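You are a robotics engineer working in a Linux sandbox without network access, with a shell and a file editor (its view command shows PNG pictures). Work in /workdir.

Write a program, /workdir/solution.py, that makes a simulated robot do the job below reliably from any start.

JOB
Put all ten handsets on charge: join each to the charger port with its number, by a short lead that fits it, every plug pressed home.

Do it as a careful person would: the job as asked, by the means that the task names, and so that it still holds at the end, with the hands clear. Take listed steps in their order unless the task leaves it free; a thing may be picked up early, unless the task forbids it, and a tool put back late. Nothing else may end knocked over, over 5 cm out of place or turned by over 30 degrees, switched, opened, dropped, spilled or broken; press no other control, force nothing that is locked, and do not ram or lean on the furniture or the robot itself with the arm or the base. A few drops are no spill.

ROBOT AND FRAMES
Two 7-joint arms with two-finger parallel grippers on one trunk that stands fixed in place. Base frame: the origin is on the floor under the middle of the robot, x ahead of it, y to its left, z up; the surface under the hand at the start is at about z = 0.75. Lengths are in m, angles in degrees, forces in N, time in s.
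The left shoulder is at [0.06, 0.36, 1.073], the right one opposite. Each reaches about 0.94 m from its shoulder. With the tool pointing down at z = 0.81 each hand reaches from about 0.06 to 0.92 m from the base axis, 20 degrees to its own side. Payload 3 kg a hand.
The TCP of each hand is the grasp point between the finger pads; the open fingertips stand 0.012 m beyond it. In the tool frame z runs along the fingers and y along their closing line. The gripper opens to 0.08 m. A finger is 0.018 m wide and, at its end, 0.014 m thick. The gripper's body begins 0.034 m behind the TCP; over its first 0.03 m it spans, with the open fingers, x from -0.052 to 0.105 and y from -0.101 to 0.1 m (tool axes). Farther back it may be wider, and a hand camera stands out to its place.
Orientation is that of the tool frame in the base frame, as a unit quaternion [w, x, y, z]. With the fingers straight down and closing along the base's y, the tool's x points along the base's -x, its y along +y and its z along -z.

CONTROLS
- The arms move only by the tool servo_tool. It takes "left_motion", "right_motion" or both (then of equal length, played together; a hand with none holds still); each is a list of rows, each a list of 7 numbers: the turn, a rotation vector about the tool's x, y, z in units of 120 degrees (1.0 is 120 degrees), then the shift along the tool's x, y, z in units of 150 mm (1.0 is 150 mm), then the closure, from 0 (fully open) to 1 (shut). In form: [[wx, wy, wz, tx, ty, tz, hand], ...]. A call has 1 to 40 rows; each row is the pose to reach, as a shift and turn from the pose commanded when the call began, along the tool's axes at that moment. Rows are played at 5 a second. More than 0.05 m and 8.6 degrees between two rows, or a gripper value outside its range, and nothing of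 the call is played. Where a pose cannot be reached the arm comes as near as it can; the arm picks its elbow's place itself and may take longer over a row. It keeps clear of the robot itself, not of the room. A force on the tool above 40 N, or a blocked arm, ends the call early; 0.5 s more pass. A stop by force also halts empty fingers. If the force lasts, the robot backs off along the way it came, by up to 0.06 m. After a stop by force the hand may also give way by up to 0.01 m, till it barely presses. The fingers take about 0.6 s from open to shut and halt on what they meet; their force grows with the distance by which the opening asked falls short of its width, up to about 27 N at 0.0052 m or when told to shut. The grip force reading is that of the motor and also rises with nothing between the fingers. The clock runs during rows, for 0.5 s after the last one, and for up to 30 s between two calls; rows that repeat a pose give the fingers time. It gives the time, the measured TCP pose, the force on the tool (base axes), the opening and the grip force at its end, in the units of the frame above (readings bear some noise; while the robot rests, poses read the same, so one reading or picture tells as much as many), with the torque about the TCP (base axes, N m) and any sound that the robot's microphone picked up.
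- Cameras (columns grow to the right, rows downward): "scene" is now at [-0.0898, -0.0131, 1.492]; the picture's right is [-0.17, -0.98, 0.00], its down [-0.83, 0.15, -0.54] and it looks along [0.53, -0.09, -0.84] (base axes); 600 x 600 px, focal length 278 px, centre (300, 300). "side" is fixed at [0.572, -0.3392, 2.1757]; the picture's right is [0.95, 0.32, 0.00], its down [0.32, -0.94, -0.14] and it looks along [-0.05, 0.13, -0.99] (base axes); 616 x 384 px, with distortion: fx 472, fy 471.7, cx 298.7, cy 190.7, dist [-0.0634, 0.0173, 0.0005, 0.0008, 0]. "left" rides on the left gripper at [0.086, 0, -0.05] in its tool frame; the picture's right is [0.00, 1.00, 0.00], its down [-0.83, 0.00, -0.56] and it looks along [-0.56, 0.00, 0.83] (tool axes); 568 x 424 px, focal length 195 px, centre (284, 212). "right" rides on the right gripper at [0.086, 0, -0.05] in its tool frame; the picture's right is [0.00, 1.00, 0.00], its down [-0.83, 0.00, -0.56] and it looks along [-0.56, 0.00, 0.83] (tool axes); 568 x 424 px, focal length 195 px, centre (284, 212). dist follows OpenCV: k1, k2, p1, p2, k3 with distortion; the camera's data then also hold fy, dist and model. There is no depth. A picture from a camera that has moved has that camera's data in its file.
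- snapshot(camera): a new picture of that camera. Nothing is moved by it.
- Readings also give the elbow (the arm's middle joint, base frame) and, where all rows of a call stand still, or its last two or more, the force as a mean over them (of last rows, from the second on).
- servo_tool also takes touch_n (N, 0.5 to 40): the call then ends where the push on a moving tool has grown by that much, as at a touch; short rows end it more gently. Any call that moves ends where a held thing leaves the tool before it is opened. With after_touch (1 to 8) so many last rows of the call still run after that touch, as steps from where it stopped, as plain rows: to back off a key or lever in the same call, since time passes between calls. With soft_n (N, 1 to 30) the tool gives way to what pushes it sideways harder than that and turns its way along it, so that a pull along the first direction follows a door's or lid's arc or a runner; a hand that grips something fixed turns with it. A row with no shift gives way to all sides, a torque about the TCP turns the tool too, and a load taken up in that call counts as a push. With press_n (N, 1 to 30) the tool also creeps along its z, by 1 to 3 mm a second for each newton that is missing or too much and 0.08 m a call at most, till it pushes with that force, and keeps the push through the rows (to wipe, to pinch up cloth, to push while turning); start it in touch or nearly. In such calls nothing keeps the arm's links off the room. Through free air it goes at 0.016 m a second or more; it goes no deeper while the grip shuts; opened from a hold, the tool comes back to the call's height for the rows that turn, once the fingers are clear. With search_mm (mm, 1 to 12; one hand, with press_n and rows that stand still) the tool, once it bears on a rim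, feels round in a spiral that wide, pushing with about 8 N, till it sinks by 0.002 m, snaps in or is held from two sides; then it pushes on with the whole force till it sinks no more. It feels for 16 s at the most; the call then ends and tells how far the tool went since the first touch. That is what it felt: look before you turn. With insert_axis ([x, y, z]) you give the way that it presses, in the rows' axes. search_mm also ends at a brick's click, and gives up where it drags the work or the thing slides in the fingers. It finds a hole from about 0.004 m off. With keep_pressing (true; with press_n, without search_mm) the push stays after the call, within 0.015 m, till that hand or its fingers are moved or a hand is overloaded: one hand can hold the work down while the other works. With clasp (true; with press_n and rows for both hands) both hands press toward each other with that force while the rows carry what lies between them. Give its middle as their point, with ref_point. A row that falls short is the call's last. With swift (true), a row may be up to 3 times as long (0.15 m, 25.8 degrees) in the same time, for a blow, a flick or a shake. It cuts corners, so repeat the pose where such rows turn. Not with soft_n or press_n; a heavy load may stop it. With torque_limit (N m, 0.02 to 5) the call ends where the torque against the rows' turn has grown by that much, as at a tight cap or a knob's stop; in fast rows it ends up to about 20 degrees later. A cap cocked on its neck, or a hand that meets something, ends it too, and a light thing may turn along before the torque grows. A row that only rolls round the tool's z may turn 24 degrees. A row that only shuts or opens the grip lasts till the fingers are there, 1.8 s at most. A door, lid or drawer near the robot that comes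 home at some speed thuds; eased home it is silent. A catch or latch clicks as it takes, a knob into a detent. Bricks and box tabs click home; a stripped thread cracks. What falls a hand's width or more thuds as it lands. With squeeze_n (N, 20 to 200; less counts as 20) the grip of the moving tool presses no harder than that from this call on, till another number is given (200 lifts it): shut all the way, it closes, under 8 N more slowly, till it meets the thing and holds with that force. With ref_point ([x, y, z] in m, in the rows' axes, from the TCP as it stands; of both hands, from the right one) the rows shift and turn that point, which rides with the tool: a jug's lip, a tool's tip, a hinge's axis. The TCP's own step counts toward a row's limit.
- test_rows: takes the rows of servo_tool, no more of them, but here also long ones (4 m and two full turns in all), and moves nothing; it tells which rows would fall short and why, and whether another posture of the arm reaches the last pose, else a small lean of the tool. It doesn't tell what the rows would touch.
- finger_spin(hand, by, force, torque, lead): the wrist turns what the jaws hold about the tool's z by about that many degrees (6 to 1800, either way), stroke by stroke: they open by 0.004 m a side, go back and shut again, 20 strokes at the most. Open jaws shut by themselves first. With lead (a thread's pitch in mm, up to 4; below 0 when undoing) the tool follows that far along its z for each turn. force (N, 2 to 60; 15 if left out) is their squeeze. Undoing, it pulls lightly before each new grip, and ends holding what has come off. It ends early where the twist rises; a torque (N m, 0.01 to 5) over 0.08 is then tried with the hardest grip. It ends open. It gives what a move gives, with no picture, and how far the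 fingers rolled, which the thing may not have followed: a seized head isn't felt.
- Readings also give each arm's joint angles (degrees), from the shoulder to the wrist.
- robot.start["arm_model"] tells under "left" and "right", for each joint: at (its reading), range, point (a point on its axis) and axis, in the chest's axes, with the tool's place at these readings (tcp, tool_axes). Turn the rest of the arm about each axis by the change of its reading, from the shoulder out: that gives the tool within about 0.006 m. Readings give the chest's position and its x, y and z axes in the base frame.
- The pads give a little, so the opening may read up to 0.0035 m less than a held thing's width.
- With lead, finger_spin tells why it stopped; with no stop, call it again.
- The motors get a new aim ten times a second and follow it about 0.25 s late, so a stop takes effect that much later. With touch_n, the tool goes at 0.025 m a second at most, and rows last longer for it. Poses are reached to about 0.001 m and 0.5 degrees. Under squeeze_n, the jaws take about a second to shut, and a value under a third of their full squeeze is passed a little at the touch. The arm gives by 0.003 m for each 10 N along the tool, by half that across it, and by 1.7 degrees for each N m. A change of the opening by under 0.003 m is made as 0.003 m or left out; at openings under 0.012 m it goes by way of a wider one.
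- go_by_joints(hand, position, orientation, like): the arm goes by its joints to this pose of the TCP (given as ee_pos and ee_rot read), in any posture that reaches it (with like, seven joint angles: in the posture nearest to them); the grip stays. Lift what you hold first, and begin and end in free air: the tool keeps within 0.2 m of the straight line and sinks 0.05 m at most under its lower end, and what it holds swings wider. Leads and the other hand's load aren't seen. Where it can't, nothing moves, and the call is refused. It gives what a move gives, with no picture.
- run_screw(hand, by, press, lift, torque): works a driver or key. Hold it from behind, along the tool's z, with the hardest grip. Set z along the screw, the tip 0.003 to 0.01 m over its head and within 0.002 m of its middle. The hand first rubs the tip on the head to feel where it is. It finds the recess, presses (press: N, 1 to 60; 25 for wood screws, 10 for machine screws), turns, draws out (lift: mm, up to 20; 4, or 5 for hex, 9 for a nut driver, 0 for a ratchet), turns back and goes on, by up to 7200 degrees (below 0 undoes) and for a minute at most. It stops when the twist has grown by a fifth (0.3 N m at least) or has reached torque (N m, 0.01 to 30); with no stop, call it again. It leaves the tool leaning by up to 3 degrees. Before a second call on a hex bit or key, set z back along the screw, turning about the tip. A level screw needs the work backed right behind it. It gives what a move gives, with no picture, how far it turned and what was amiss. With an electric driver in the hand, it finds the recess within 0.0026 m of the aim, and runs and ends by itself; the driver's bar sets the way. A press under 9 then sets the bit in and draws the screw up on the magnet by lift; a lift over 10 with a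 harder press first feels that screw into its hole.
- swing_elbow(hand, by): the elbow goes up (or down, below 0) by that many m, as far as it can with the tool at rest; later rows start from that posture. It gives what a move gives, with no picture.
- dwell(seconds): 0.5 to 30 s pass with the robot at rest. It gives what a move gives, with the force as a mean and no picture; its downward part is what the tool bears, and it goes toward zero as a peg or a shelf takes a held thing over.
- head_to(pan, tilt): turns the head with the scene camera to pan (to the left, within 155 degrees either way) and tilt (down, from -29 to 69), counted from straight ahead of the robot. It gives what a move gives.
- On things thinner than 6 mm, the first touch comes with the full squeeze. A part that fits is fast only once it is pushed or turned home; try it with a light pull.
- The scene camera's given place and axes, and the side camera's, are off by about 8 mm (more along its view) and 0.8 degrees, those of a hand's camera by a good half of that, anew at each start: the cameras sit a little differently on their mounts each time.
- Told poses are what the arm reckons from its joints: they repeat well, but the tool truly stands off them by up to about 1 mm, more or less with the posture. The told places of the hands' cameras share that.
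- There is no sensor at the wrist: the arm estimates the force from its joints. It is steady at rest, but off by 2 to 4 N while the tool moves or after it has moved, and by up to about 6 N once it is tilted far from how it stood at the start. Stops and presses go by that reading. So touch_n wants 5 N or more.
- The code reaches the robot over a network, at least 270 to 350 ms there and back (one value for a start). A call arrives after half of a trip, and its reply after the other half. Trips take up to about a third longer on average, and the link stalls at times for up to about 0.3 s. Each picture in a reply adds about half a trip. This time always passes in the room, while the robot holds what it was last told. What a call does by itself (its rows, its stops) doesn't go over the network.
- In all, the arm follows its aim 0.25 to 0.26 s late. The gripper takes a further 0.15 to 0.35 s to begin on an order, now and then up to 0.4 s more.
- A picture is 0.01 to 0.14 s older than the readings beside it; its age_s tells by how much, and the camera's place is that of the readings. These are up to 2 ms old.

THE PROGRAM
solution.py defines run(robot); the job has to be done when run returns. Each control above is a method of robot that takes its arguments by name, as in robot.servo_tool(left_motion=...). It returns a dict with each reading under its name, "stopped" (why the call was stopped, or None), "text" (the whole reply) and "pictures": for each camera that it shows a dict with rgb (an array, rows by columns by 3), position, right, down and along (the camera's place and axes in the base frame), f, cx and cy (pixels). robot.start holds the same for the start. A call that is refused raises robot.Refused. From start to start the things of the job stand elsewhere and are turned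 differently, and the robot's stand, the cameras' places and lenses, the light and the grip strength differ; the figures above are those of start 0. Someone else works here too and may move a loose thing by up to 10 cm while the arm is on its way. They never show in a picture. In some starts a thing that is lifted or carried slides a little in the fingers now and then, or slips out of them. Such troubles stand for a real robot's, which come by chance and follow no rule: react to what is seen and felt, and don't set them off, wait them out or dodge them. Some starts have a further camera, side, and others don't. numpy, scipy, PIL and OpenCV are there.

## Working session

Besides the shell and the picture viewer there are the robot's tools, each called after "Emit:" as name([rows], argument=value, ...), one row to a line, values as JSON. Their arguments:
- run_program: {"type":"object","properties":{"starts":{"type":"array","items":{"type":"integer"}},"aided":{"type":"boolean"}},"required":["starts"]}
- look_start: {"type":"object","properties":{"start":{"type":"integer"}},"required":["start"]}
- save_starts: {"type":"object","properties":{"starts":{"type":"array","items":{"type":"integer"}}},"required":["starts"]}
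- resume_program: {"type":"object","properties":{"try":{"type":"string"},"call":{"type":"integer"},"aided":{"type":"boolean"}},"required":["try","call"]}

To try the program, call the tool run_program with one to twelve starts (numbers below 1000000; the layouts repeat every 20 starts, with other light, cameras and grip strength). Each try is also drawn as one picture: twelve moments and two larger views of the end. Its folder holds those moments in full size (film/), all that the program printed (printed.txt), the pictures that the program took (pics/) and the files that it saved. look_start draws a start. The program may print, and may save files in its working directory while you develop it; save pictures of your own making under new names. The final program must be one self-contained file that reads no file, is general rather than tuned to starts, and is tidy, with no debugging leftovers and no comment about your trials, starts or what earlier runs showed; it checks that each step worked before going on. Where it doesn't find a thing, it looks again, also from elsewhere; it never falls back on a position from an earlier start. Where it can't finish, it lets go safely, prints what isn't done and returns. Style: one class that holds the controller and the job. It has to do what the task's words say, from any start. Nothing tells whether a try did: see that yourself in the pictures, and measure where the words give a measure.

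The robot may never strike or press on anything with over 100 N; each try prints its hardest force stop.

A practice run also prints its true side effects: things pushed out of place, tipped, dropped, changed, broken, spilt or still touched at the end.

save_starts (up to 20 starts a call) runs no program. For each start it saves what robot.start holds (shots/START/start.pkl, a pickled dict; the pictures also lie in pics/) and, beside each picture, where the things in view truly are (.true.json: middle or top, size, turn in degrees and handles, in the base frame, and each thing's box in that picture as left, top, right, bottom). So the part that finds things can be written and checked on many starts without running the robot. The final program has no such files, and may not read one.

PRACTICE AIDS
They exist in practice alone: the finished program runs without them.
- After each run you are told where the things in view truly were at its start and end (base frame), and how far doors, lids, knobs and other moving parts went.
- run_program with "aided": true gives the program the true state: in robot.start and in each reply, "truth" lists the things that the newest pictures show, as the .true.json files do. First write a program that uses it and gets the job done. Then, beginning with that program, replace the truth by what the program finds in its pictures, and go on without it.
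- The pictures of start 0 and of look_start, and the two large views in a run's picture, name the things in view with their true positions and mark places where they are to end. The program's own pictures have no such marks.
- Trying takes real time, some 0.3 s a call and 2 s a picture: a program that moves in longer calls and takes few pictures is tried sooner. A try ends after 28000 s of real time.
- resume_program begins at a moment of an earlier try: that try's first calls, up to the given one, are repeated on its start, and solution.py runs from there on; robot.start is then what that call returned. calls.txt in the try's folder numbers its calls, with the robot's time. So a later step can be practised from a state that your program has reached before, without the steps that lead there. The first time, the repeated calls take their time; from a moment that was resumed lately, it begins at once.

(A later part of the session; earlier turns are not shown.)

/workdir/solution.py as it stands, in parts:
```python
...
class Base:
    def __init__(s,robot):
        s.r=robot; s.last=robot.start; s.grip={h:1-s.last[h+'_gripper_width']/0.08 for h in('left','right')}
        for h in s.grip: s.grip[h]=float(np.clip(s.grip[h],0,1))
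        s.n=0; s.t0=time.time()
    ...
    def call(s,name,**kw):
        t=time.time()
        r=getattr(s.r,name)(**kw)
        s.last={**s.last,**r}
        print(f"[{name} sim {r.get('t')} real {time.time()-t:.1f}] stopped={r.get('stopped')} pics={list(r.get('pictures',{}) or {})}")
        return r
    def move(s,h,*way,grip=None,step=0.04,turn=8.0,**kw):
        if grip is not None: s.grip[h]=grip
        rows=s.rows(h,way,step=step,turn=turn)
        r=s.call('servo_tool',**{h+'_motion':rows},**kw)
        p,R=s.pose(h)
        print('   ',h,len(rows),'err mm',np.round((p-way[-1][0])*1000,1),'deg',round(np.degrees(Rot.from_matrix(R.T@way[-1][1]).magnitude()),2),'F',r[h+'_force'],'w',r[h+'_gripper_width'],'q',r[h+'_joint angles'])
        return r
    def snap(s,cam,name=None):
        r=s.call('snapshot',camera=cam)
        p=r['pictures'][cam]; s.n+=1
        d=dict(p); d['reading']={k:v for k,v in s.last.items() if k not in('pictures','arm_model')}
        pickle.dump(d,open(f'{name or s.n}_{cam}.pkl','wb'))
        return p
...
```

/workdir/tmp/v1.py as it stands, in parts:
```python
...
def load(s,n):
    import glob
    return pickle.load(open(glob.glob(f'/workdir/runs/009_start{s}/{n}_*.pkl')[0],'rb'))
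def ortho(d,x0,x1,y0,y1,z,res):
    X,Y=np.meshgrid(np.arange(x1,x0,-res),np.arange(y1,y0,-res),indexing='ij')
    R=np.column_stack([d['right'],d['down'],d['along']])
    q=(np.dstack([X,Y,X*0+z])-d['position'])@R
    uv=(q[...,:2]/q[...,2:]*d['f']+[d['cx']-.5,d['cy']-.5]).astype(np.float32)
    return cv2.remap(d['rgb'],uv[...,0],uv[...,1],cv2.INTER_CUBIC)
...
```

```bash
cd /workdir; cat > src/a_head.py <<'E'
"""Put ten handsets on charge, each joined to the charger port with its number.

A lead is fetched to the clear strip in front of the charger. Each of its plugs is then picked up by one
hand, passed to the other so that it points along the fingers, and pressed home. Lengths are in m.
"""
from types import SimpleNamespace as Thing

import cv2
import numpy as np
from scipy.optimize import least_squares
from scipy.spatial.transform import Rotation

HANDS = ('left', 'right')
OTHER = {'left': 'right', 'right': 'left'}
SIDE = {'left': 1, 'right': -1}
X, Y, Z = np.eye(3)

TABLE = 0.75                    # height of the table top
COUNT, PITCH = 10, 0.038        # ports and rack slots, both numbered from the left
PORT_Z = 0.779                  # height of the charger's top
SOCKET_BACK = 0.077             # the handsets' sockets lie this far behind the ports
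SOCKET_Z = {'white': 0.902, 'black': 0.874}     # by the colour of the lead that fits

# Plugs: length, width and thickness of the body, then of the metal tip.
PLUGS = {'wide': (0.024, 0.016, 0.008, 0.009, 0.012, 0.0045),
         'white': (0.021, 0.012, 0.0065, 0.007, 0.0083, 0.0025),
         'black': (0.024, 0.011, 0.008, 0.009, 0.003, 0.003)}

CAMERA_AT = np.array([0.086, 0.0, -0.05])       # a hand's camera, in its tool frame
CAMERA_AXES = np.array([[0.0, -0.8262, -0.5634], [1.0, 0.0, 0.0], [0.0, -0.5634, 0.8262]])
PAD_AT = np.array([0.0, 0.0467, 0.002])         # middle of an open finger's dark pad, in the tool frame


# ---------------------------------------------------------------- geometry

def unit(v):
    v = np.asarray(v, float)
    return v / np.linalg.norm(v)


def turn(axis, degrees):
    return Rotation.from_rotvec(unit(axis) * np.radians(degrees)).as_matrix()


def heading(degrees):
    return np.array([np.cos(np.radians(degrees)), np.sin(np.radians(degrees)), 0.0])


def frame(z, x):
    """The tool orientation with the fingers along z and the camera's side toward x."""
    z = unit(z)
    x = unit(np.asarray(x, float) - z * np.dot(x, z))
    return np.column_stack([x, np.cross(z, x), z])


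def angle_between(R, S):
    return np.degrees(np.arccos(np.clip((np.trace(R.T @ S) - 1) / 2, -1, 1)))


def grid(*axes):
    return np.stack(np.meshgrid(*axes, indexing='ij'), -1).reshape(-1, len(axes))

E
cat > src/b_vision.py <<'E'

# ---------------------------------------------------------------- vision

def project(view, points):
    q = (np.asarray(points) - view.p) @ view.R
    return q[..., :2] / np.maximum(q[..., 2:], 1e-3) * view.f + view.c


def sample(image, pixels, border=0):
    flat = np.asarray(pixels, np.float32).reshape(-1, 2)
    padded = np.resize(flat, (-(-len(flat) // 1024), 1024, 2))
    values = cv2.remap(image, padded, None, cv2.INTER_LINEAR, borderValue=(border,) * 4)
    return values.reshape(-1, *image.shape[2:])[:len(flat)].reshape(pixels.shape[:-1] + image.shape[2:])


def find_pads(rgb):
    """Pixel centres of the two dark finger pads against a plain ground, or None."""
    grey = cv2.GaussianBlur(rgb.astype(np.float32).mean(2), (0, 0), 0.7)
    top, blobs, square = 245, [], np.ones((5, 5))
    for left, right in ((120, 250), (318, 448)):
        window = grey[top:372, left:right]
        smooth = cv2.blur(window, (15, 15))
        core = np.unravel_index(smooth.argmin(), smooth.shape)
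        dark = window < 0.6 * smooth[core] + 0.4 * np.median(window)
        labels = cv2.connectedComponents(cv2.morphologyEx(dark.astype(np.uint8), cv2.MORPH_OPEN, square))[1]
        blob = cv2.morphologyEx((labels == labels[core]).astype(np.uint8), cv2.MORPH_CLOSE, square)
        rows, columns = np.nonzero(blob)
        blobs.append((columns.mean() + left, rows.mean() + top, len(rows)))
    (u0, v0, n0), (u1, v1, n1) = blobs
    sound = abs(v0 - v1) < 6 and abs(n0 - n1) < 0.15 * n0 and 0.033 < n0 / (u1 - u0) ** 2 < 0.056
    return np.array([[u0, v0], [u1, v1]]) if sound else None


def plan_view(view, low, high, z, step):
    """The picture laid flat on the plane at height z: rows run along x, columns along y."""
    xs, ys = np.arange(low[0], high[0], step), np.arange(low[1], high[1], step)
    points = grid(xs, ys, [z]).reshape(len(xs), len(ys), 3)
    pixels = project(view, points).astype(np.float32)
    rgb = cv2.remap(view.rgb, pixels, None, cv2.INTER_CUBIC)
    seen = cv2.remap(view.clear, pixels, None, cv2.INTER_NEAREST) > 0
    return Thing(rgb=rgb, seen=seen, points=points, low=np.array(low[:2], float), step=step)


def at(plan, image, points, border=0):
    return sample(image, ((points[..., :2] - plan.low) / plan.step)[..., ::-1], border)


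def mark_leads(plan):
    """Give the plan its marks: how white, how black and how unlike the table each point is."""
    rgb = plan.rgb.copy()
    rgb[~plan.seen] = cv2.inpaint(cv2.resize(rgb, None, fx=0.125, fy=0.125, interpolation=cv2.INTER_NEAREST),
                                  cv2.resize((~plan.seen).astype(np.uint8), None, fx=0.125, fy=0.125,
                                             interpolation=cv2.INTER_NEAREST), 3, cv2.INPAINT_TELEA
                                  ).repeat(8, 0).repeat(8, 1)[:rgb.shape[0], :rgb.shape[1]][~plan.seen] if False else np.median(rgb[plan.seen], 0)
    scale = plan.step / 0.002
    ground = cv2.medianBlur(cv2.resize(rgb, None, fx=scale, fy=scale, interpolation=cv2.INTER_AREA), 29)
    ground = np.log(cv2.resize(ground.astype(np.float32), rgb.shape[1::-1]) + 8)
    change = np.log(cv2.GaussianBlur(rgb.astype(np.float32), (0, 0), 0.6) + 8) - ground
    bluer = change[..., 2] - change[..., :2].mean(2)
    black = np.clip((-change.mean(2) - 0.25) / 0.45, 0, 1)
    neutral = np.clip((bluer - 0.03) / 0.12, 0, 1)
    white = neutral * np.clip((change[..., 2] + 0.2) / 0.25, 0, 1)
    plan.marks = np.dstack([white, black, np.maximum(neutral, black)]) * plan.seen[..., None].astype(np.float32)


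def plug_pattern(kind, on_edge, colour):
    """Sample points (along, across; from the middle of the body's front face) with a weight for each mark."""
    length, width, thick, tip, tip_width, tip_thick = PLUGS[kind]
    half, tip_half = (thick / 2, tip_thick / 2) if on_edge else (width / 2, tip_width / 2)
    own = 0 if colour == 'white' else 1
    mm = 0.001

    def band(u0, u1, v0, v1, mark, weight):
        us = np.linspace(u0, u1, max(2, round((u1 - u0) / 0.003) + 1))
        vs = np.linspace(v0, v1, max(2, round((v1 - v0) / 0.002) + 1))
        points = grid(us, np.r_[-vs, vs])
        return points, np.tile(np.eye(3)[mark] * weight / len(points), (len(points), 1))

    parts = [band(mm - length, -mm, 0.5 * mm, half - 0.7 * mm, own, 0.4),
             band(mm - length, -mm, max(half - 2 * mm, 0), half - 0.7 * mm, own, 0.25),
             band(0.7 * mm - length, 2.5 * mm - length, 0.5 * mm, half - 0.7 * mm, own, 0.08),
             band(-length - 22 * mm, -length - mm, 0, 0.7 * mm, own, 0.15),
             band(mm, tip - 0.7 * mm, 0, max(tip_half - mm, 0.3 * mm), 2, 0.12),
             band(-length, 0, half + 0.7 * mm, half + 3 * mm, own, -0.6),
             band(-length - 6 * mm, -length - 0.7 * mm, 3.5 * mm, max(half, 5 * mm), own, -0.3),
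             band(-length - 22 * mm, -length - 8 * mm, 4.5 * mm, 7 * mm, own, -0.1),
             band(tip + 0.7 * mm, tip + 4 * mm, 0, half, own, -0.25),
             band(0.7 * mm, tip, tip_half + 1.5 * mm, half + 2 * mm, own, -0.1)]
    if colour == 'black':
        parts.append(band(tip + 2 * mm, tip + 12 * mm, 0, 2 * mm, own, -0.1))
    return np.vstack([p for p, _ in parts]), np.vstack([w for _, w in parts])


def placed(poses, offsets):
    """Points given along and across a plug, for each pose (x, y, heading in degrees)."""
    c, s = np.cos(np.radians(poses[:, 2:])), np.sin(np.radians(poses[:, 2:]))
    u, v = offsets.T
    return np.stack([poses[:, :1] + c * u - s * v, poses[:, 1:2] + s * u + c * v], -1)


def find_plugs(plan, shapes, least=0.5):
    """The plugs of these shapes (kind, on edge, colour) in a marked plan, best match first."""
    found = []
    stride = max(1, round(0.003 / plan.step))
    for kind, on_edge, colour in shapes:
        offsets, weights = plug_pattern(kind, on_edge, colour)
        offsets = offsets + [PLUGS[kind][0] / 2, 0]

        def rate(poses):
            return np.einsum('npk,pk->n', at(plan, plan.marks, placed(poses, offsets)), weights)

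        size = round(0.006 / plan.step) | 1
        solid = cv2.blur(plan.marks[..., 0 if colour == 'white' else 1], (size, size))[::stride, ::stride]
        seeds = plan.points[::stride, ::stride][solid > 0.65][:1500, :2]
        if not len(seeds):
            continue
        best = np.zeros((len(seeds), 4)) - 1
        for yaw in range(0, 360, 15):
            poses = np.c_[seeds, np.full(len(seeds), yaw)]
            scores = rate(poses)
            best = np.where((scores > best[:, 3])[:, None], np.c_[poses, scores], best)
        while len(best) and best[:, 3].max() > least - 0.2:
            pose = best[best[:, 3].argmax(), :3]
            best = best[np.linalg.norm(best[:, :2] - pose[:2], axis=1) > 0.008]
            trials = [pose, pose + [0, 0, 180]]
            for reach in (2.0, 0.8, 0.3):
                moves = grid(*[np.arange(-2, 3)] * 3) * [0.001, 0.001, 3] * reach
                trials = [(t + moves)[rate(t + moves).argmax()] for t in trials]
            scores = rate(np.array(trials))
            x, y, yaw = trials[scores.argmax()]
            middle = np.array([x, y, TABLE])
            found.append(Thing(kind=kind, on_edge=on_edge, colour=colour, score=scores.max(), yaw=yaw % 360,
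                               middle=middle, face=middle + heading(yaw) * PLUGS[kind][0] / 2))
    kept = []
    for plug in sorted(found, key=lambda p: -p.score):
        if plug.score > least and all(np.linalg.norm(plug.middle - k.middle) > 0.011 for k in kept):
            kept.append(plug)
    return kept

E
python3 - <<'E'
import re
s=open('/workdir/src/b_vision.py').read()
i=s.index("    rgb[~plan.seen] = cv2.inpaint"); j=s.index("    scale = plan.step / 0.002")
s=s[:i]+"    rgb[~plan.seen] = np.median(rgb[plan.seen], 0)\n"+s[j:]
open('/workdir/src/b_vision.py','w').write(s)
E
cat > dev/off.py <<'E'
import pickle,glob,json,time,sys
exec(open('/workdir/src/a_head.py').read()+open('/workdir/src/b_vision.py').read())
np.set_printoptions(precision=4,suppress=True,linewidth=170)
def load(s,n): return pickle.load(open(glob.glob(f'/workdir/runs/009_start{s}/{n}_*.pkl')[0],'rb'))
def mkview(d,fix=np.zeros(6),top=262):
    R=np.column_stack([d['right'],d['down'],d['along']]); clear=np.zeros(d['rgb'].shape[:2],np.uint8); clear[2:top,2:-2]=1
    return Thing(rgb=d['rgb'],p=np.array(d['position'])+R@fix[:3],R=R@Rotation.from_rotvec(fix[3:6]).as_matrix(),f=d['f']*(1+(fix[6] if len(fix)>6 else 0)),c=np.array([d['cx']-.5,d['cy']-.5]),clear=clear)
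def truth(s):
    out={}
    for f in glob.glob(f'/workdir/shots/{s}/pics/*.true.json'):
        t=json.load(open(f)); t=t if isinstance(t,list) else t['things']
        for x in t:
            if 'plug' in x['name']: out[tuple(x['centre'])]=x
    return list(out.values())
ALL=[(k,e,c) for c in('white','black') for k in('wide',c) for e in(False,True)]
def draw(plan,plugs,z=1.0):
    im=cv2.resize(plan.rgb,None,fx=z,fy=z)
    for p in plugs:
        L,w,t,tip=PLUGS[p.kind][:4]; h=(t if p.on_edge else w)/2+0.002
        o=np.array([[0,h],[tip+0.002,0],[0,-h],[-L,-h],[-L,h]])
        q=((placed(np.array([[*p.face[:2],p.yaw]]),o)[0]-plan.low)/plan.step)[:,::-1]*z
        col=(255,0,0) if p.kind=='wide' else (0,0,255)
        cv2.polylines(im,[np.round(q*8).astype(np.int32)],True,col,1,cv2.LINE_AA,3)
        cv2.putText(im,'%d%s'%(p.score*100,'e' if p.on_edge else ''),tuple(int(v) for v in q[3]+[6,0]),0,0.35,col,1)
    return im
E
cat > tmp/v3.py <<'E'
exec(open('/workdir/dev/off.py').read())
rows=[]
for s in(1,3,4,7,8,13):
    r=[]
    for n,(y0,y1) in((13,(0.0,0.32)),(7,(-0.62,-0.30))):
        t=time.time()
        plan=plan_view(mkview(load(s,n)),(0.2,y0),(0.82,y1),0.754,0.001); mark_leads(plan)
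        P=find_plugs(plan,ALL,0.45); print(s,n,len(P),round(time.time()-t,1),end=' | ')
        r.append(draw(plan,P))
    rows.append(np.hstack(r))
cv2.imwrite('tmp/m.png',np.vstack([np.hstack(rows[:3]),np.hstack(rows[3:])])[...,::-1])
E
python3 tmp/v3.py
```

```text
1 13 19 2.3 | 1 7 20 3.1 | 3 13 9 1.8 | 3 7 24 5.7 | 4 13 15 3.5 | 4 7 24 5.2 | 7 13 11 1.6 | 7 7 25 5.6 | 8 13 9 1.6 | 8 7 29 4.6 | 13 13 14 3.0 | 13 7 37 9.8 | 
```

View /workdir/tmp/m.png

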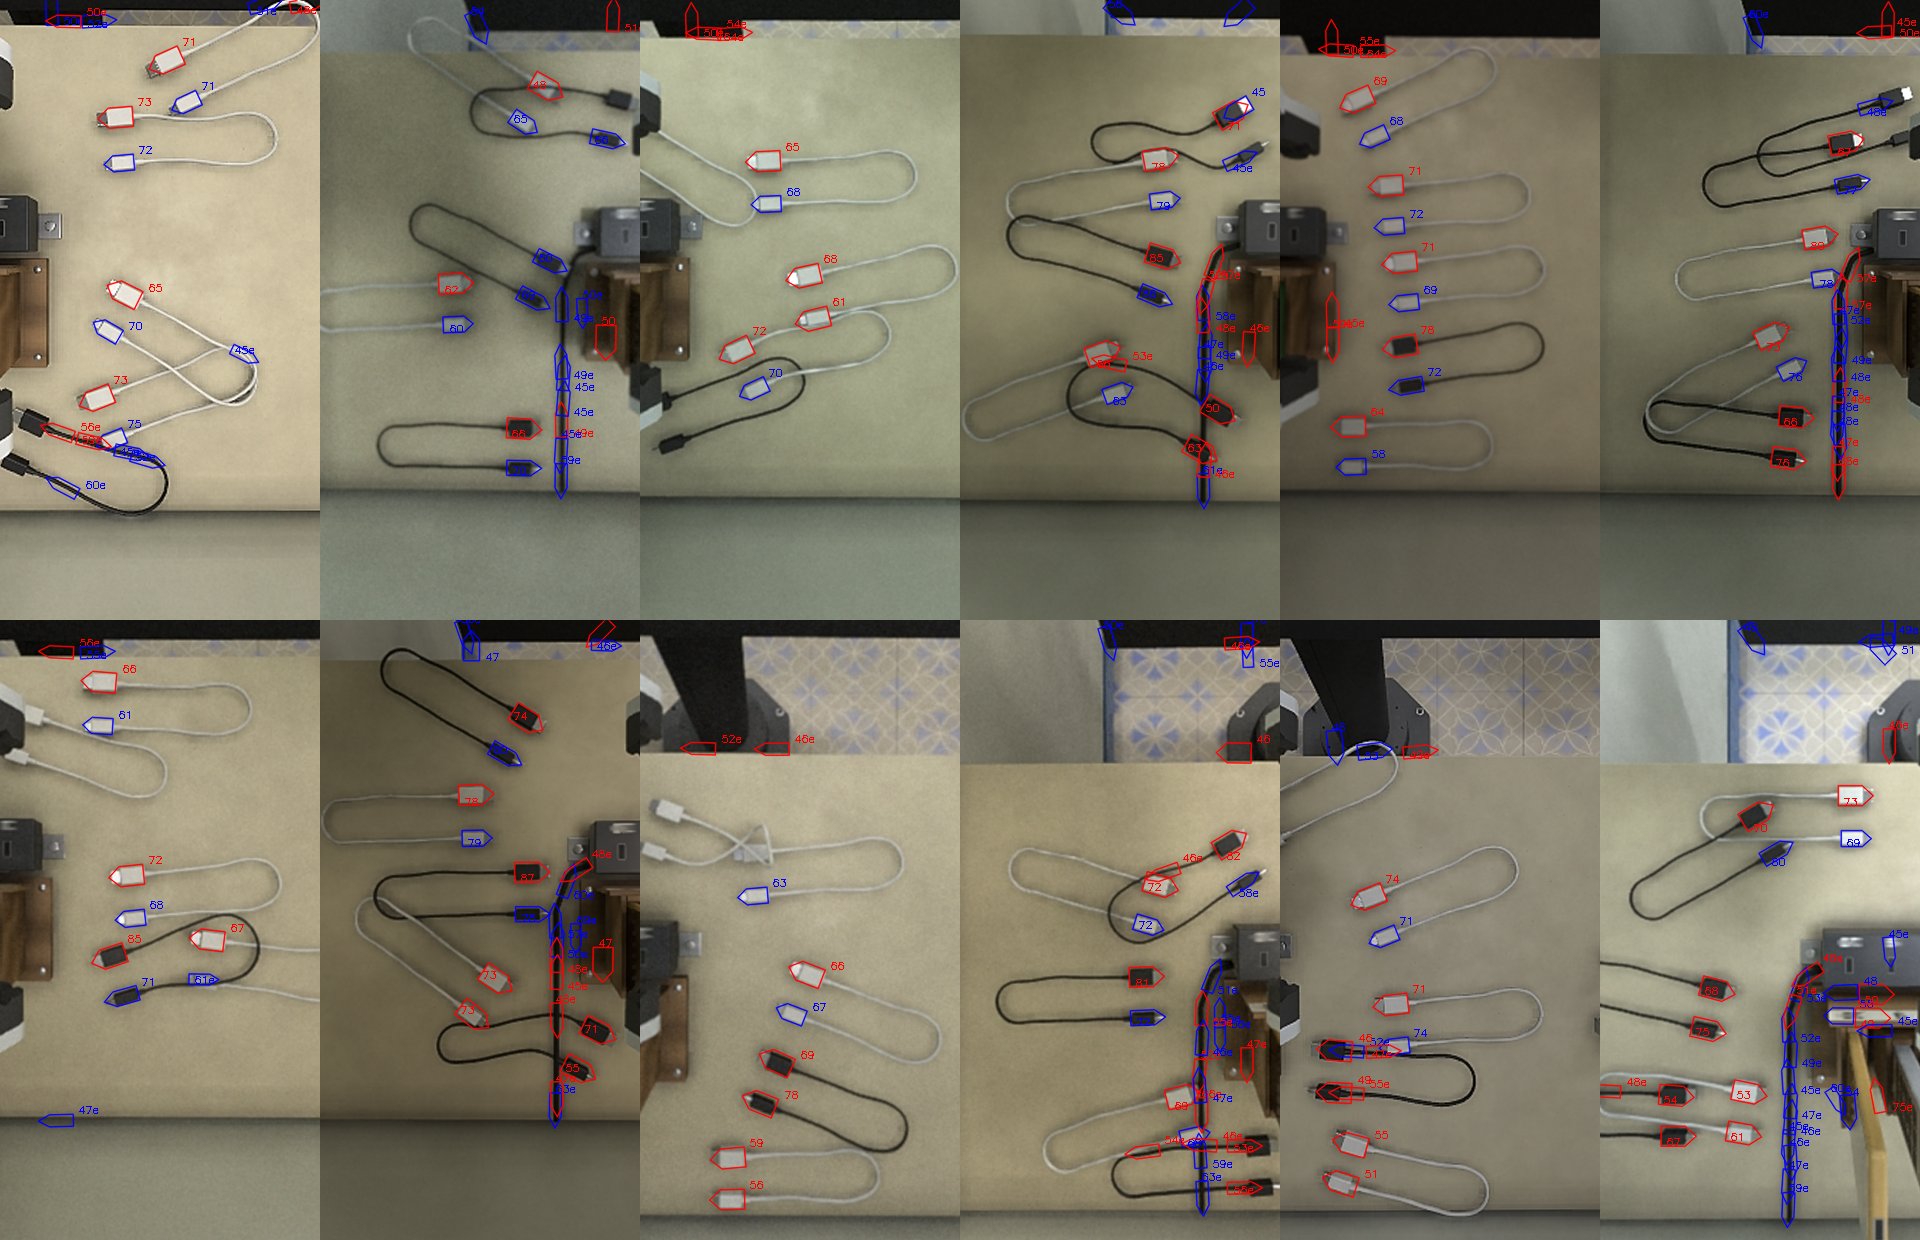

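```bash
cd /workdir; cat >> src/b_vision.py <<'E'

def find_charger(view):
    """Rough (x, y, heading in degrees) of the middle of the row of ports: a dark bar on the light table."""
    plan = plan_view(view, (0.1, -0.7), (0.9, 0.5), (TABLE + PORT_Z) / 2, 0.002)
    light = cv2.GaussianBlur(np.log(plan.rgb.astype(np.float32).mean(2) + 8), (0, 0), 1.5)
    end = PITCH * (COUNT - 1) / 2 + 0.025
    along, deep = np.linspace(-end + 0.01, end - 0.01, 16), [-0.02, -0.008, 0.004]
    pairs = [(grid([-0.045, -0.034], along), grid([-0.022, 0.008], along))]
    pairs += [(grid(deep, [s * (end + 0.006), s * (end + 0.03)]), grid(deep, [s * (end - 0.006), s * (end - 0.03)]))
              for s in (-1, 1)]

    def rate(poses):
        steps = np.array([at(plan, light, placed(poses, outer)).mean(1) - at(plan, light, placed(poses, inner)).mean(1)
                          for outer, inner in pairs])
        return steps.min(0) + 0.5 * steps.mean(0)

    poses = grid(np.arange(0.3, 0.7, 0.006), np.arange(-0.35, 0.15, 0.008), np.arange(-12, 13, 3))
    poses = poses[rate(poses).argmax()] + grid(*[np.arange(-4, 5)] * 3) * [0.0015, 0.002, 0.5]
    scores = rate(poses)
    return poses[scores.argmax()] if scores.max() > 0.35 else None

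E
cat > tmp/v4.py <<'E'
exec(open('/workdir/dev/off.py').read())
rows=[]
for s in(1,3,4,7,8,13):
    c=[find_charger(mkview(load(s,n),top=420)) for n in(3,9,2)]; print(s,c)
    r=[]
    for n in(3,9):
        v=mkview(load(s,n),top=420); x,y,_=c[0]
        a=plan_view(v,(x-0.035,y-0.21),(x+0.025,y+0.21),0.779,0.0005).rgb
        b=plan_view(v,(x+0.06,y-0.21),(x+0.095,y+0.21),0.902,0.0005).rgb
        d=plan_view(v,(x+0.06,y-0.21),(x+0.095,y+0.21),0.874,0.0005).rgb
        r.append(np.vstack([a,b[:70],d[:70]])[:260,:840])
    rows.append(np.hstack(r))
cv2.imwrite('tmp/m.png',np.vstack(rows)[...,::-1])
E
python3 tmp/v4.py
```

```text
1 [array([ 0.4845, -0.168 ,  0.    ]), array([ 0.4905, -0.238 , -7.5   ]), array([ 0.5295, -0.176 ,  0.    ])]
3 [array([ 0.4845, -0.158 , -0.5   ]), array([ 0.4785, -0.148 , -0.5   ]), array([ 0.537, -0.216, -0.5  ])]
4 [array([ 0.48 , -0.174, -0.5  ]), array([ 0.432, -0.15 ,  0.   ]), array([ 0.525, -0.182, -0.5  ])]
7 [array([ 0.4755, -0.152 , -0.5   ]), array([ 0.4785, -0.152 ,  0.    ]), array([ 0.516, -0.17 ,  0.   ])]
8 [array([ 0.6315, -0.094 ,  2.5   ]), array([ 0.633, -0.12 ,  1.5  ]), array([ 0.642, -0.158,  0.5  ])]
13 [array([ 0.6285, -0.116 ,  3.    ]), array([ 0.6345, -0.11  ,  4.5   ]), array([ 0.6435, -0.23  , -0.5   ])]
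```

View /workdir/tmp/m.png

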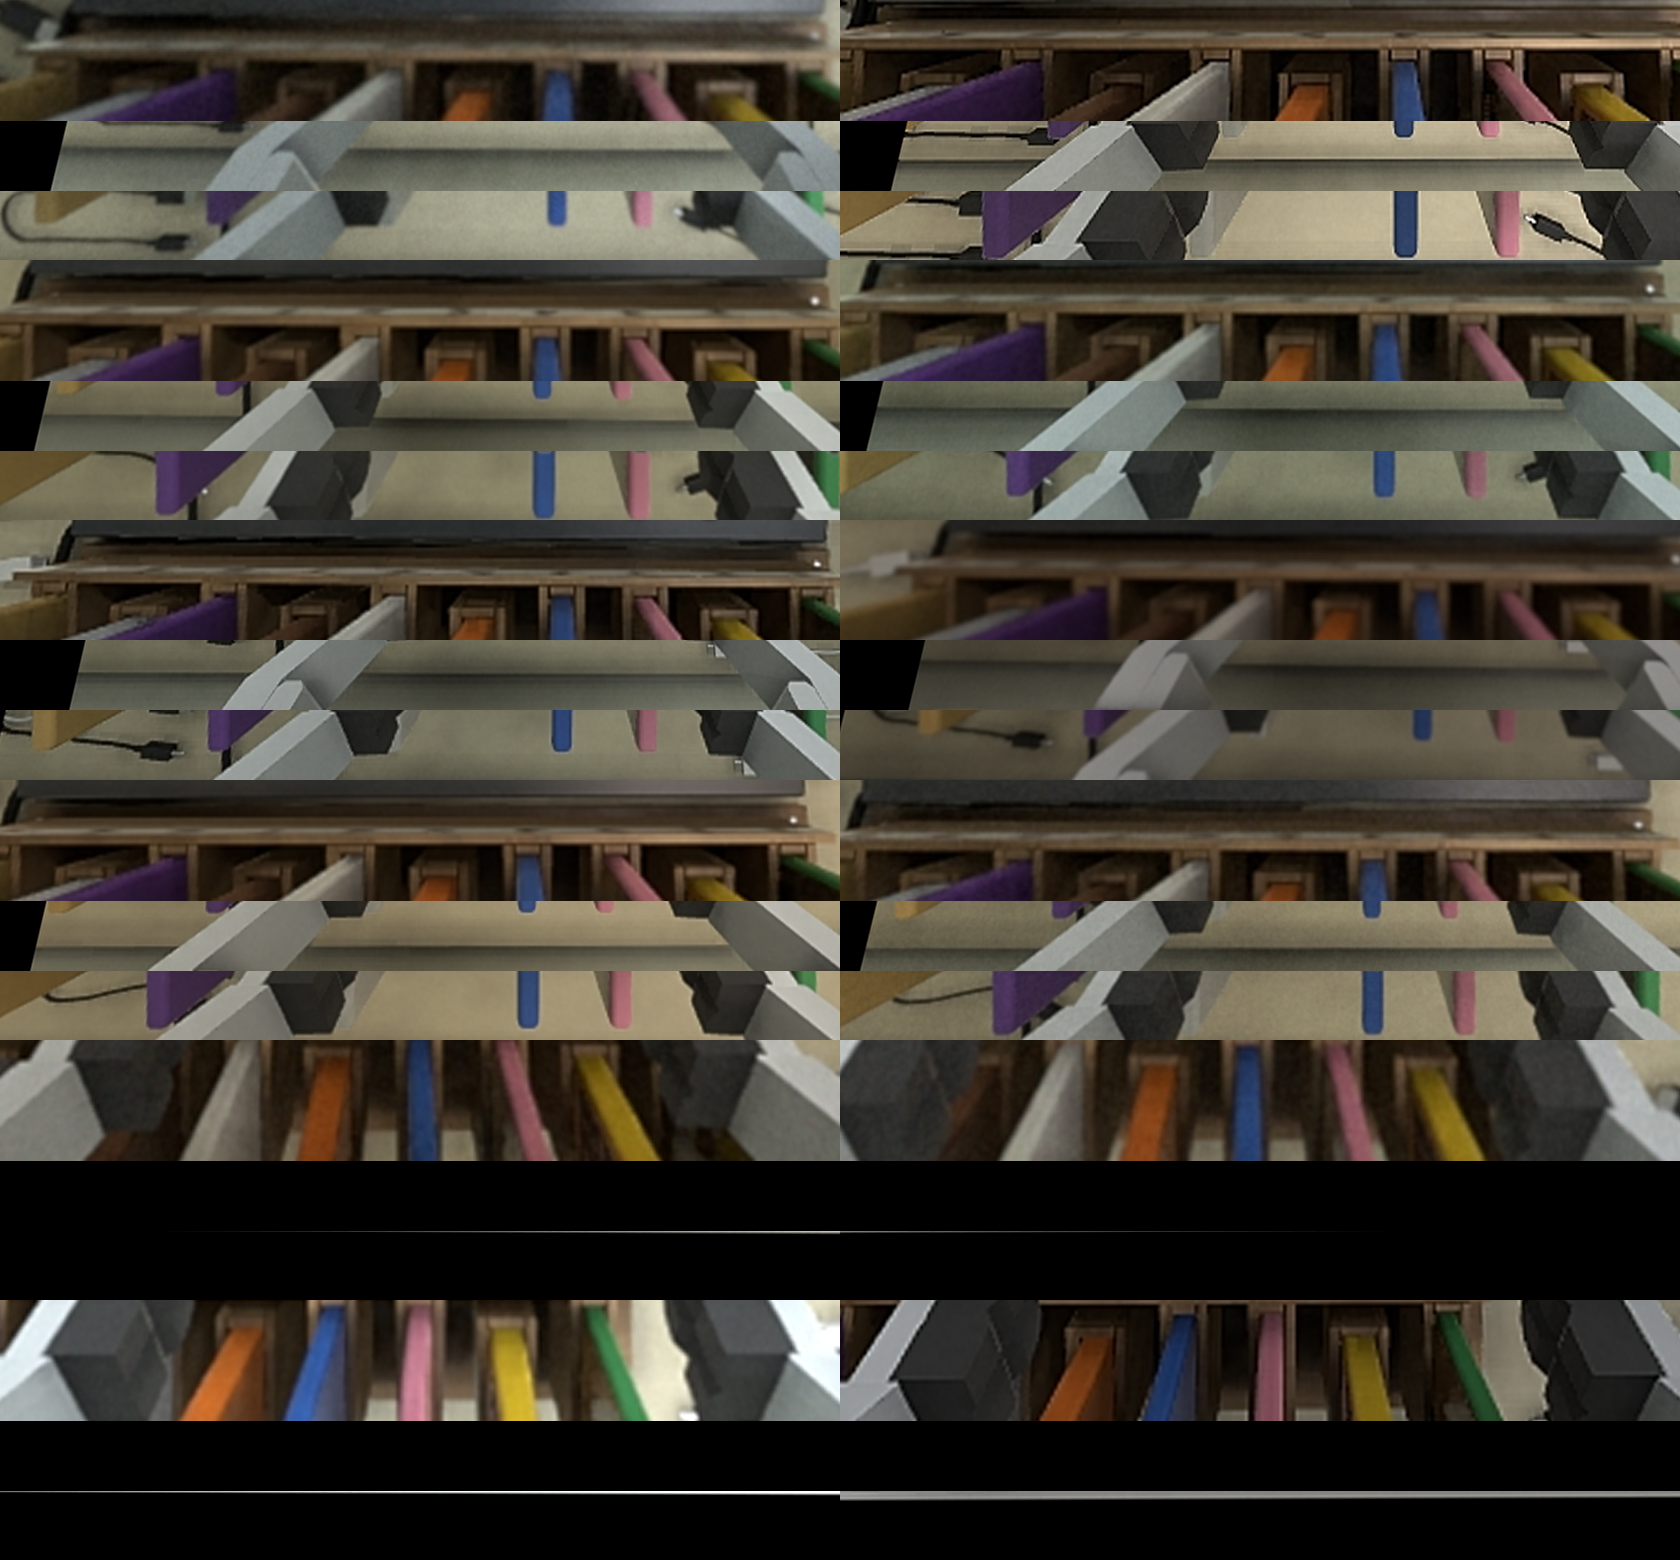

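```bash
cd /workdir; python3 - <<'E'
s=open('src/b_vision.py').read()
s=s.replace("""    light = cv2.GaussianBlur(np.log(plan.rgb.astype(np.float32).mean(2) + 8), (0, 0), 1.5)
""","""    light = table_likeness(plan)
""")
s=s.replace("""def find_charger(view):""","""def table_likeness(plan):
    \"\"\"1 where the plan is about as light and as yellow as the table, 0 where it is far darker or greyer.\"\"\"
    log = np.log(cv2.GaussianBlur(plan.rgb.astype(np.float32), (0, 0), 1.0) + 8)
    light, yellow = log.mean(2), log[..., :2].mean(2) - log[..., 2]
    ahead = plan.seen & (np.abs(plan.points[..., :2] - [0.48, -0.1]) < [0.2, 0.35]).all(2)
    table = ahead & (light > np.median(light[ahead]))
    return np.minimum(np.clip((light - np.median(light[table]) + 0.8) / 0.35, 0, 1),
                      np.clip((yellow - np.median(yellow[table]) + 0.18) / 0.1, 0, 1))


def find_charger(view):""")
s=s.replace("return poses[scores.argmax()] if scores.max() > 0.35 else None","return poses[scores.argmax()] if scores.max() > 0.7 else None")
open('src/b_vision.py','w').write(s)
E
cat > src/c_kin.py <<'E'

# ---------------------------------------------------------------- arms

def arm_chain(model, chest):
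    axes = np.array(model['axis'], float)
    return Thing(at=np.radians(model['at']), limits=np.array(model['range'], float),
                 points=np.array(model['point']) + chest, axes=axes / np.linalg.norm(axes, axis=1)[:, None],
                 tcp=np.array(model['tcp']) + chest, R=np.array(model['tool_axes'], float).T)


def forward(arm, q):
    """The tool's pose, and each joint's point and axis, at the joint angles q (radians)."""
    R, t, points, axes = np.eye(3), np.zeros(3), [], []
    for point, axis, change in zip(arm.points, arm.axes, q - arm.at):
        points.append(R @ point + t)
        axes.append(R @ axis)
        R = R @ cv2.Rodrigues(axis * change)[0]
        t = points[-1] - R @ point
    return R @ arm.tcp + t, R @ arm.R, np.array(points), np.array(axes)


def camera_yaw(hand, R):
    """How far the camera's side is turned from the arm's own side toward the robot, in degrees."""
    x, z = R[:, 0], R[:, 2]
    x = x - (z - Z) * x[2] / (z[2] - 1)
    return np.degrees(np.arctan2(-x[0], SIDE[hand] * x[1]))


def posture(arm, hand, pose):
    """The elbow-up joint angles (degrees) and joint points for a tool pose, or None where there are none."""
    p, R = pose
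    swing = np.degrees(np.arctan2(SIDE[hand] * (arm.points[0, 1] - p[1]), p[0] - arm.points[0, 0]))
    q = np.radians([0.8 * swing, 0, 0.2 * swing, 130, 0, 55, camera_yaw(hand, R) - 90 + swing])
    for _ in range(25):
        tcp, axes_now, points, axes = forward(arm, q)
        miss = np.r_[p - tcp, 0.3 * cv2.Rodrigues(R @ axes_now.T)[0].ravel()]
        if np.linalg.norm(miss) < 5e-4:
            return np.degrees(q), points
        J = np.vstack([np.cross(axes, tcp - points).T, 0.3 * axes.T])
        step = J.T @ np.linalg.solve(J @ J.T + 2e-4 * np.eye(6), miss)
        q = q + step * min(1, 0.4 / np.abs(step).max())
    return None

E
cat > src/d_ctl.py <<'E'

class Setback(Exception):
    """A step didn't work; the job may try it again."""


class ChargingJob:
    """The controller of both arms, and the job that they do."""

    def __init__(self, robot):
        self.robot = robot
        self.state = dict(robot.start)
        chest = np.array(self.state['chest position'])
        self.arms = {hand: arm_chain(self.state['arm_model'][hand], chest) for hand in HANDS}
        self.opening = {hand: OPEN for hand in HANDS}
        self.mount = {hand: np.zeros(6) for hand in HANDS}      # each camera's true place, less the told one

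    # ------------------------------------------------------------ controller

    def call(self, control, **arguments):
        reply = getattr(self.robot, control)(**arguments)
        self.state.update(reply)
        return reply

    def pose(self, hand):
        w, x, y, z = self.state[hand + '_ee_rot']
        return np.array(self.state[hand + '_ee_pos'], float), Rotation.from_quat([x, y, z, w]).as_matrix()

    def width(self, hand):
        return self.state[hand + '_gripper_width']

    def row(self, hand, p, R):
        p0, R0 = self.pose(hand)
        spin = np.degrees(Rotation.from_matrix(R0.T @ R).as_rotvec()) / 120
        return [float(v) for v in (*spin, *(R0.T @ (p - p0) / 0.15), 1 - self.opening[hand] / OPEN)]

    def trace(self, hand, way, step):
        """One pose for each row along straight lines through the poses of way."""
        poses = [self.pose(hand)]
        for p, R, *own_step in way:
            p0, R0 = poses[-1]
            spin = Rotation.from_matrix(R0.T @ R).as_rotvec()
            count = int(max(np.linalg.norm(p - p0) / (own_step or [step])[0], angle_between(R0, R) / 8.2)) + 1
            poses += [(p0 + (p - p0) * i / count, R0 @ Rotation.from_rotvec(spin * i / count).as_matrix())
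                      for i in range(1, count + 1)]
        return poses[1:]

    def move(self, ways, step=0.047, **options):
        """Move each hand through its poses (p, R), or (p, R, step) for a slower stretch. Gives the last reply."""
        traces = {hand: self.trace(hand, way, step) for hand, way in ways.items()}
        length = max(map(len, traces.values()))
        traces = {hand: poses + poses[-1:] * (length - len(poses)) for hand, poses in traces.items()}
        while length:
            count = min(length, 40)
            for hand, poses in traces.items():
                turned = [angle_between(self.pose(hand)[1], R) > 150 for _, R in poses[:count]]
                count = turned.index(True) if any(turned) else count
            rows = {hand + '_motion': [self.row(hand, *pose) for pose in poses[:count]]
                    for hand, poses in traces.items()}
            reply = self.call('servo_tool', **rows, **options)
            if reply['stopped']:
                break
            traces, length = {hand: poses[count:] for hand, poses in traces.items()}, length - count
        return reply

    def grip(self, hand, opening):
        self.opening[hand] = opening
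        self.move({hand: [self.pose(hand)]})
        return self.width(hand)

    def look(self, hand):
        picture = self.call('snapshot', camera=hand)['pictures'][hand]
        R = np.column_stack([picture['right'], picture['down'], picture['along']])
        view = Thing(rgb=picture['rgb'], f=picture['f'], c=np.array([picture['cx'], picture['cy']]) - 0.5,
                     p=np.array(picture['position']) + R @ self.mount[hand][:3],
                     R=R @ Rotation.from_rotvec(self.mount[hand][3:]).as_matrix(), hand=hand)
        p, R = self.pose(hand)
        fingertips = project(view, p + R @ [0.011, 0, 0.013])[1]
        view.clear = np.zeros(view.rgb.shape[:2], np.uint8)
        view.clear[2:int(fingertips) - 2, 2:-2] = 1
        return view

E
python3 - <<'E'
s=open('/workdir/src/a_head.py').read()
s=s.replace("CAMERA_AT = ","OPEN = 0.08\nCAMERA_AT = ",1)
s+='''
def tool(yaw, lean=0.0):
    """Fingers down with the camera's side toward the heading yaw; lean tips the wrist toward that side."""
    side = heading(yaw)
    return frame(-Z * np.cos(np.radians(lean)) - side * np.sin(np.radians(lean)), side)


def camera_pose(eye, yaw, lean):
    R = tool(yaw, lean)
    return np.asarray(eye, float) - R @ CAMERA_AT, R

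'''
open('/workdir/src/a_head.py','w').write(s)
E
cat > dev/dbg.py <<'E'

import pickle, time
class Dbg(ChargingJob):
    def __init__(s, robot):
        s.logf = open('log.txt', 'w'); s.n = 0; s.t0 = time.time(); s.tag = ''
        super().__init__(robot)
    def log(s, *a):
        with np.printoptions(precision=4, suppress=True, linewidth=200):
            print(*a, file=s.logf, flush=True)
    def call(s, control, **kw):
        r = super().call(control, **kw); s.n += 1
        hs = [h for h in HANDS if h + '_motion' in kw or kw.get('hand') == h]
        txt = r.get('text', '')
        extra = [l for l in txt.split('\n') if 'heard' in l or 'first touch' in l]
        s.log('#%d t=%.1f real=%d %s' % (s.n, s.state['t'], time.time() - s.t0, control),
              {k: (len(v) if 'motion' in k else v) for k, v in kw.items() if k not in ('position', 'orientation', 'like', 'insert_axis')},
              *['| %s p=%s w=%.4f F=%s q=%s' % (h[0], s.state[h + '_ee_pos'], s.width(h), s.state[h + '_force'], np.round(s.state[h + '_joint angles']).astype(int).tolist()) for h in hs],
              'STOP ' + r['stopped'] if r.get('stopped') else '', *extra)
        return r
    def look(s, hand):
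        v = super().look(hand)
        pickle.dump(dict(vars(v), rgb=None, clear=int(v.clear[:, 100].sum()), tool=s.pose(hand), tag=s.tag, mount=s.mount[hand]), open('v%04d.pkl' % s.n, 'wb'))
        return v
E
cat > dev/s1.py <<'E'

def run(robot):
    j = Dbg(robot)
    park = {h: (np.array([0.36, SIDE[h] * 0.36, 1.33]), tool(180)) for h in HANDS}
    j.move({h: [park[h]] for h in HANDS})
    for h in HANDS:
        j.tag = 'pads'; j.log(find_pads(j.look(h).rgb))
    j.move({'right': [camera_pose([0.42, -0.12, 1.15], 180, -20)]})
    j.tag = 'coarse'; c = find_charger(j.look('right')); print(c)
    x, y, _ = c
    for h in ('right', 'left'):
        sg = SIDE[h]
        for dy, yaw in ((-0.11 * sg, 180), (0, 180), (0, 180 - sg * 70), (0.12 * sg, 180)):
            j.tag = 'high'
            j.move({h: [camera_pose([x + 0.03, y + dy, 1.025], yaw, -15)]}); j.look(h)
        j.tag = 'front'; j.move({h: [camera_pose([x - 0.07, y + sg * 0.28, 1.01], 180, -20)]}); j.look(h)
        j.tag = 'back'; j.move({h: [camera_pose([x + 0.10, y + sg * 0.28, 1.0], 180, 0)]}); j.look(h)
        j.tag = 'centre'; j.move({h: [camera_pose([x - 0.1, y + sg * 0.1, 1.03], 180, -20), camera_pose([x - 0.1, y, 1.02], 180, -20)]}); j.look(h)
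        j.tag = 'low'; j.move({h: [(np.array([x - 0.06, y + 0.05, 0.95]), tool(180, 20)), (np.array([x - 0.02, y + 0.05, 0.85]), tool(180, 20))]}); j.look(h)
        j.move({h: [(np.array([x - 0.06, y + 0.05, 1.0]), tool(180))]})
        if h == 'right':
            q = Rotation.from_matrix(park[h][1]).as_quat()
            j.call('go_by_joints', hand=h, position=park[h][0].tolist(), orientation=[q[3], q[0], q[1], q[2]], like=posture(j.arms[h], h, park[h])[0].tolist())
    j.move({'left': [(np.array([0.45, -0.05, 1.05]), tool(180))], 'right': [(np.array([0.47, -0.33, 1.05]), frame([0, 1, -0.5], [-1, 0, 0]))]})
    j.tag = 'hand'; j.look('right')
E
cat > dev/mk.sh <<'E'
#!/bin/bash
# usage: dev/mk.sh dev/experiment.py   -> solution.py
cd /workdir; cat src/[a-y]_*.py dev/dbg.py $1 > solution.py; python3 -m py_compile solution.py
E
chmod +x dev/mk.sh; dev/mk.sh dev/s1.py; python3 tmp/v4.py; python3 - <<'E'
exec(open('/workdir/solution.py').read())
st=pickle.load(open('/workdir/shots/0/start.pkl','rb'))
for h in HANDS:
    a=arm_chain(st['arm_model'][h],np.array(st['chest position']))
    for yaw in(180,90,-90,0):
        t=time.time();r=posture(a,h,(np.array([0.45,-0.05,0.9]),tool(yaw,10)));print(h,yaw,camera_yaw(h,tool(yaw,10)).round(),r and r[0].round(),round(time.time()-t,4))
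    print(posture(a,h,(np.array([0.36, SIDE[h] * 0.36, 1.33]), tool(180)))[0].round())
E
```

```text
1 [array([ 0.435, -0.156, -1.5  ]), array([ 0.426, -0.158, -1.   ]), array([ 0.4365, -0.156 , -1.    ])]
3 [array([ 0.435, -0.144, -2.   ]), array([ 0.429, -0.14 , -1.5  ]), array([ 0.438, -0.146, -4.   ])]
4 [array([ 0.438, -0.16 , -1.   ]), array([ 0.4365, -0.144 , -0.5   ]), array([ 0.435, -0.16 , -1.   ])]
7 [array([ 0.432, -0.168,  0.   ]), array([ 0.429, -0.142, -1.5  ]), array([ 0.4305, -0.152 , -3.    ])]
8 [array([ 0.531, -0.156,  0.   ]), array([ 0.531, -0.152, -2.   ]), array([ 0.5265, -0.158 ,  1.5   ])]
13 [array([ 0.5235, -0.198 , -1.    ]), array([ 0.531, -0.198, -1.   ]), array([ 0.525, -0.204, -1.5  ])]
left 180 90.0 [ 40.  15.   7. 128. -18.  31.  62.] 0.0043
left 90 -0.0 [ 35.  15.  10. 129.   9.  29. -53.] 0.0017
left -90 -180.0 [  39.   20.   10.  117.  -13.   51. -213.] 0.0015
left 0 -90.0 [  36.   20.    9.  118.    5.   50. -139.] 0.0014
[ -0. -40.  -0. 117.  -0. 103.  -0.]
right 180 90.0 [ 31.   6.   7. 143. -17.  25.  53.] 0.0016
right 90 -180.0 [  32.   10.    8.  133.  -13.   45. -220.] 0.0014
right -90 -0.0 [ 30.   6.   8. 142.  16.  27. -66.] 0.0014
right 0 -90.0 [  30.   11.    7.  132.    7.   46. -148.] 0.0014
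[  0. -40.   0. 117.   0. 103.   0.]
```

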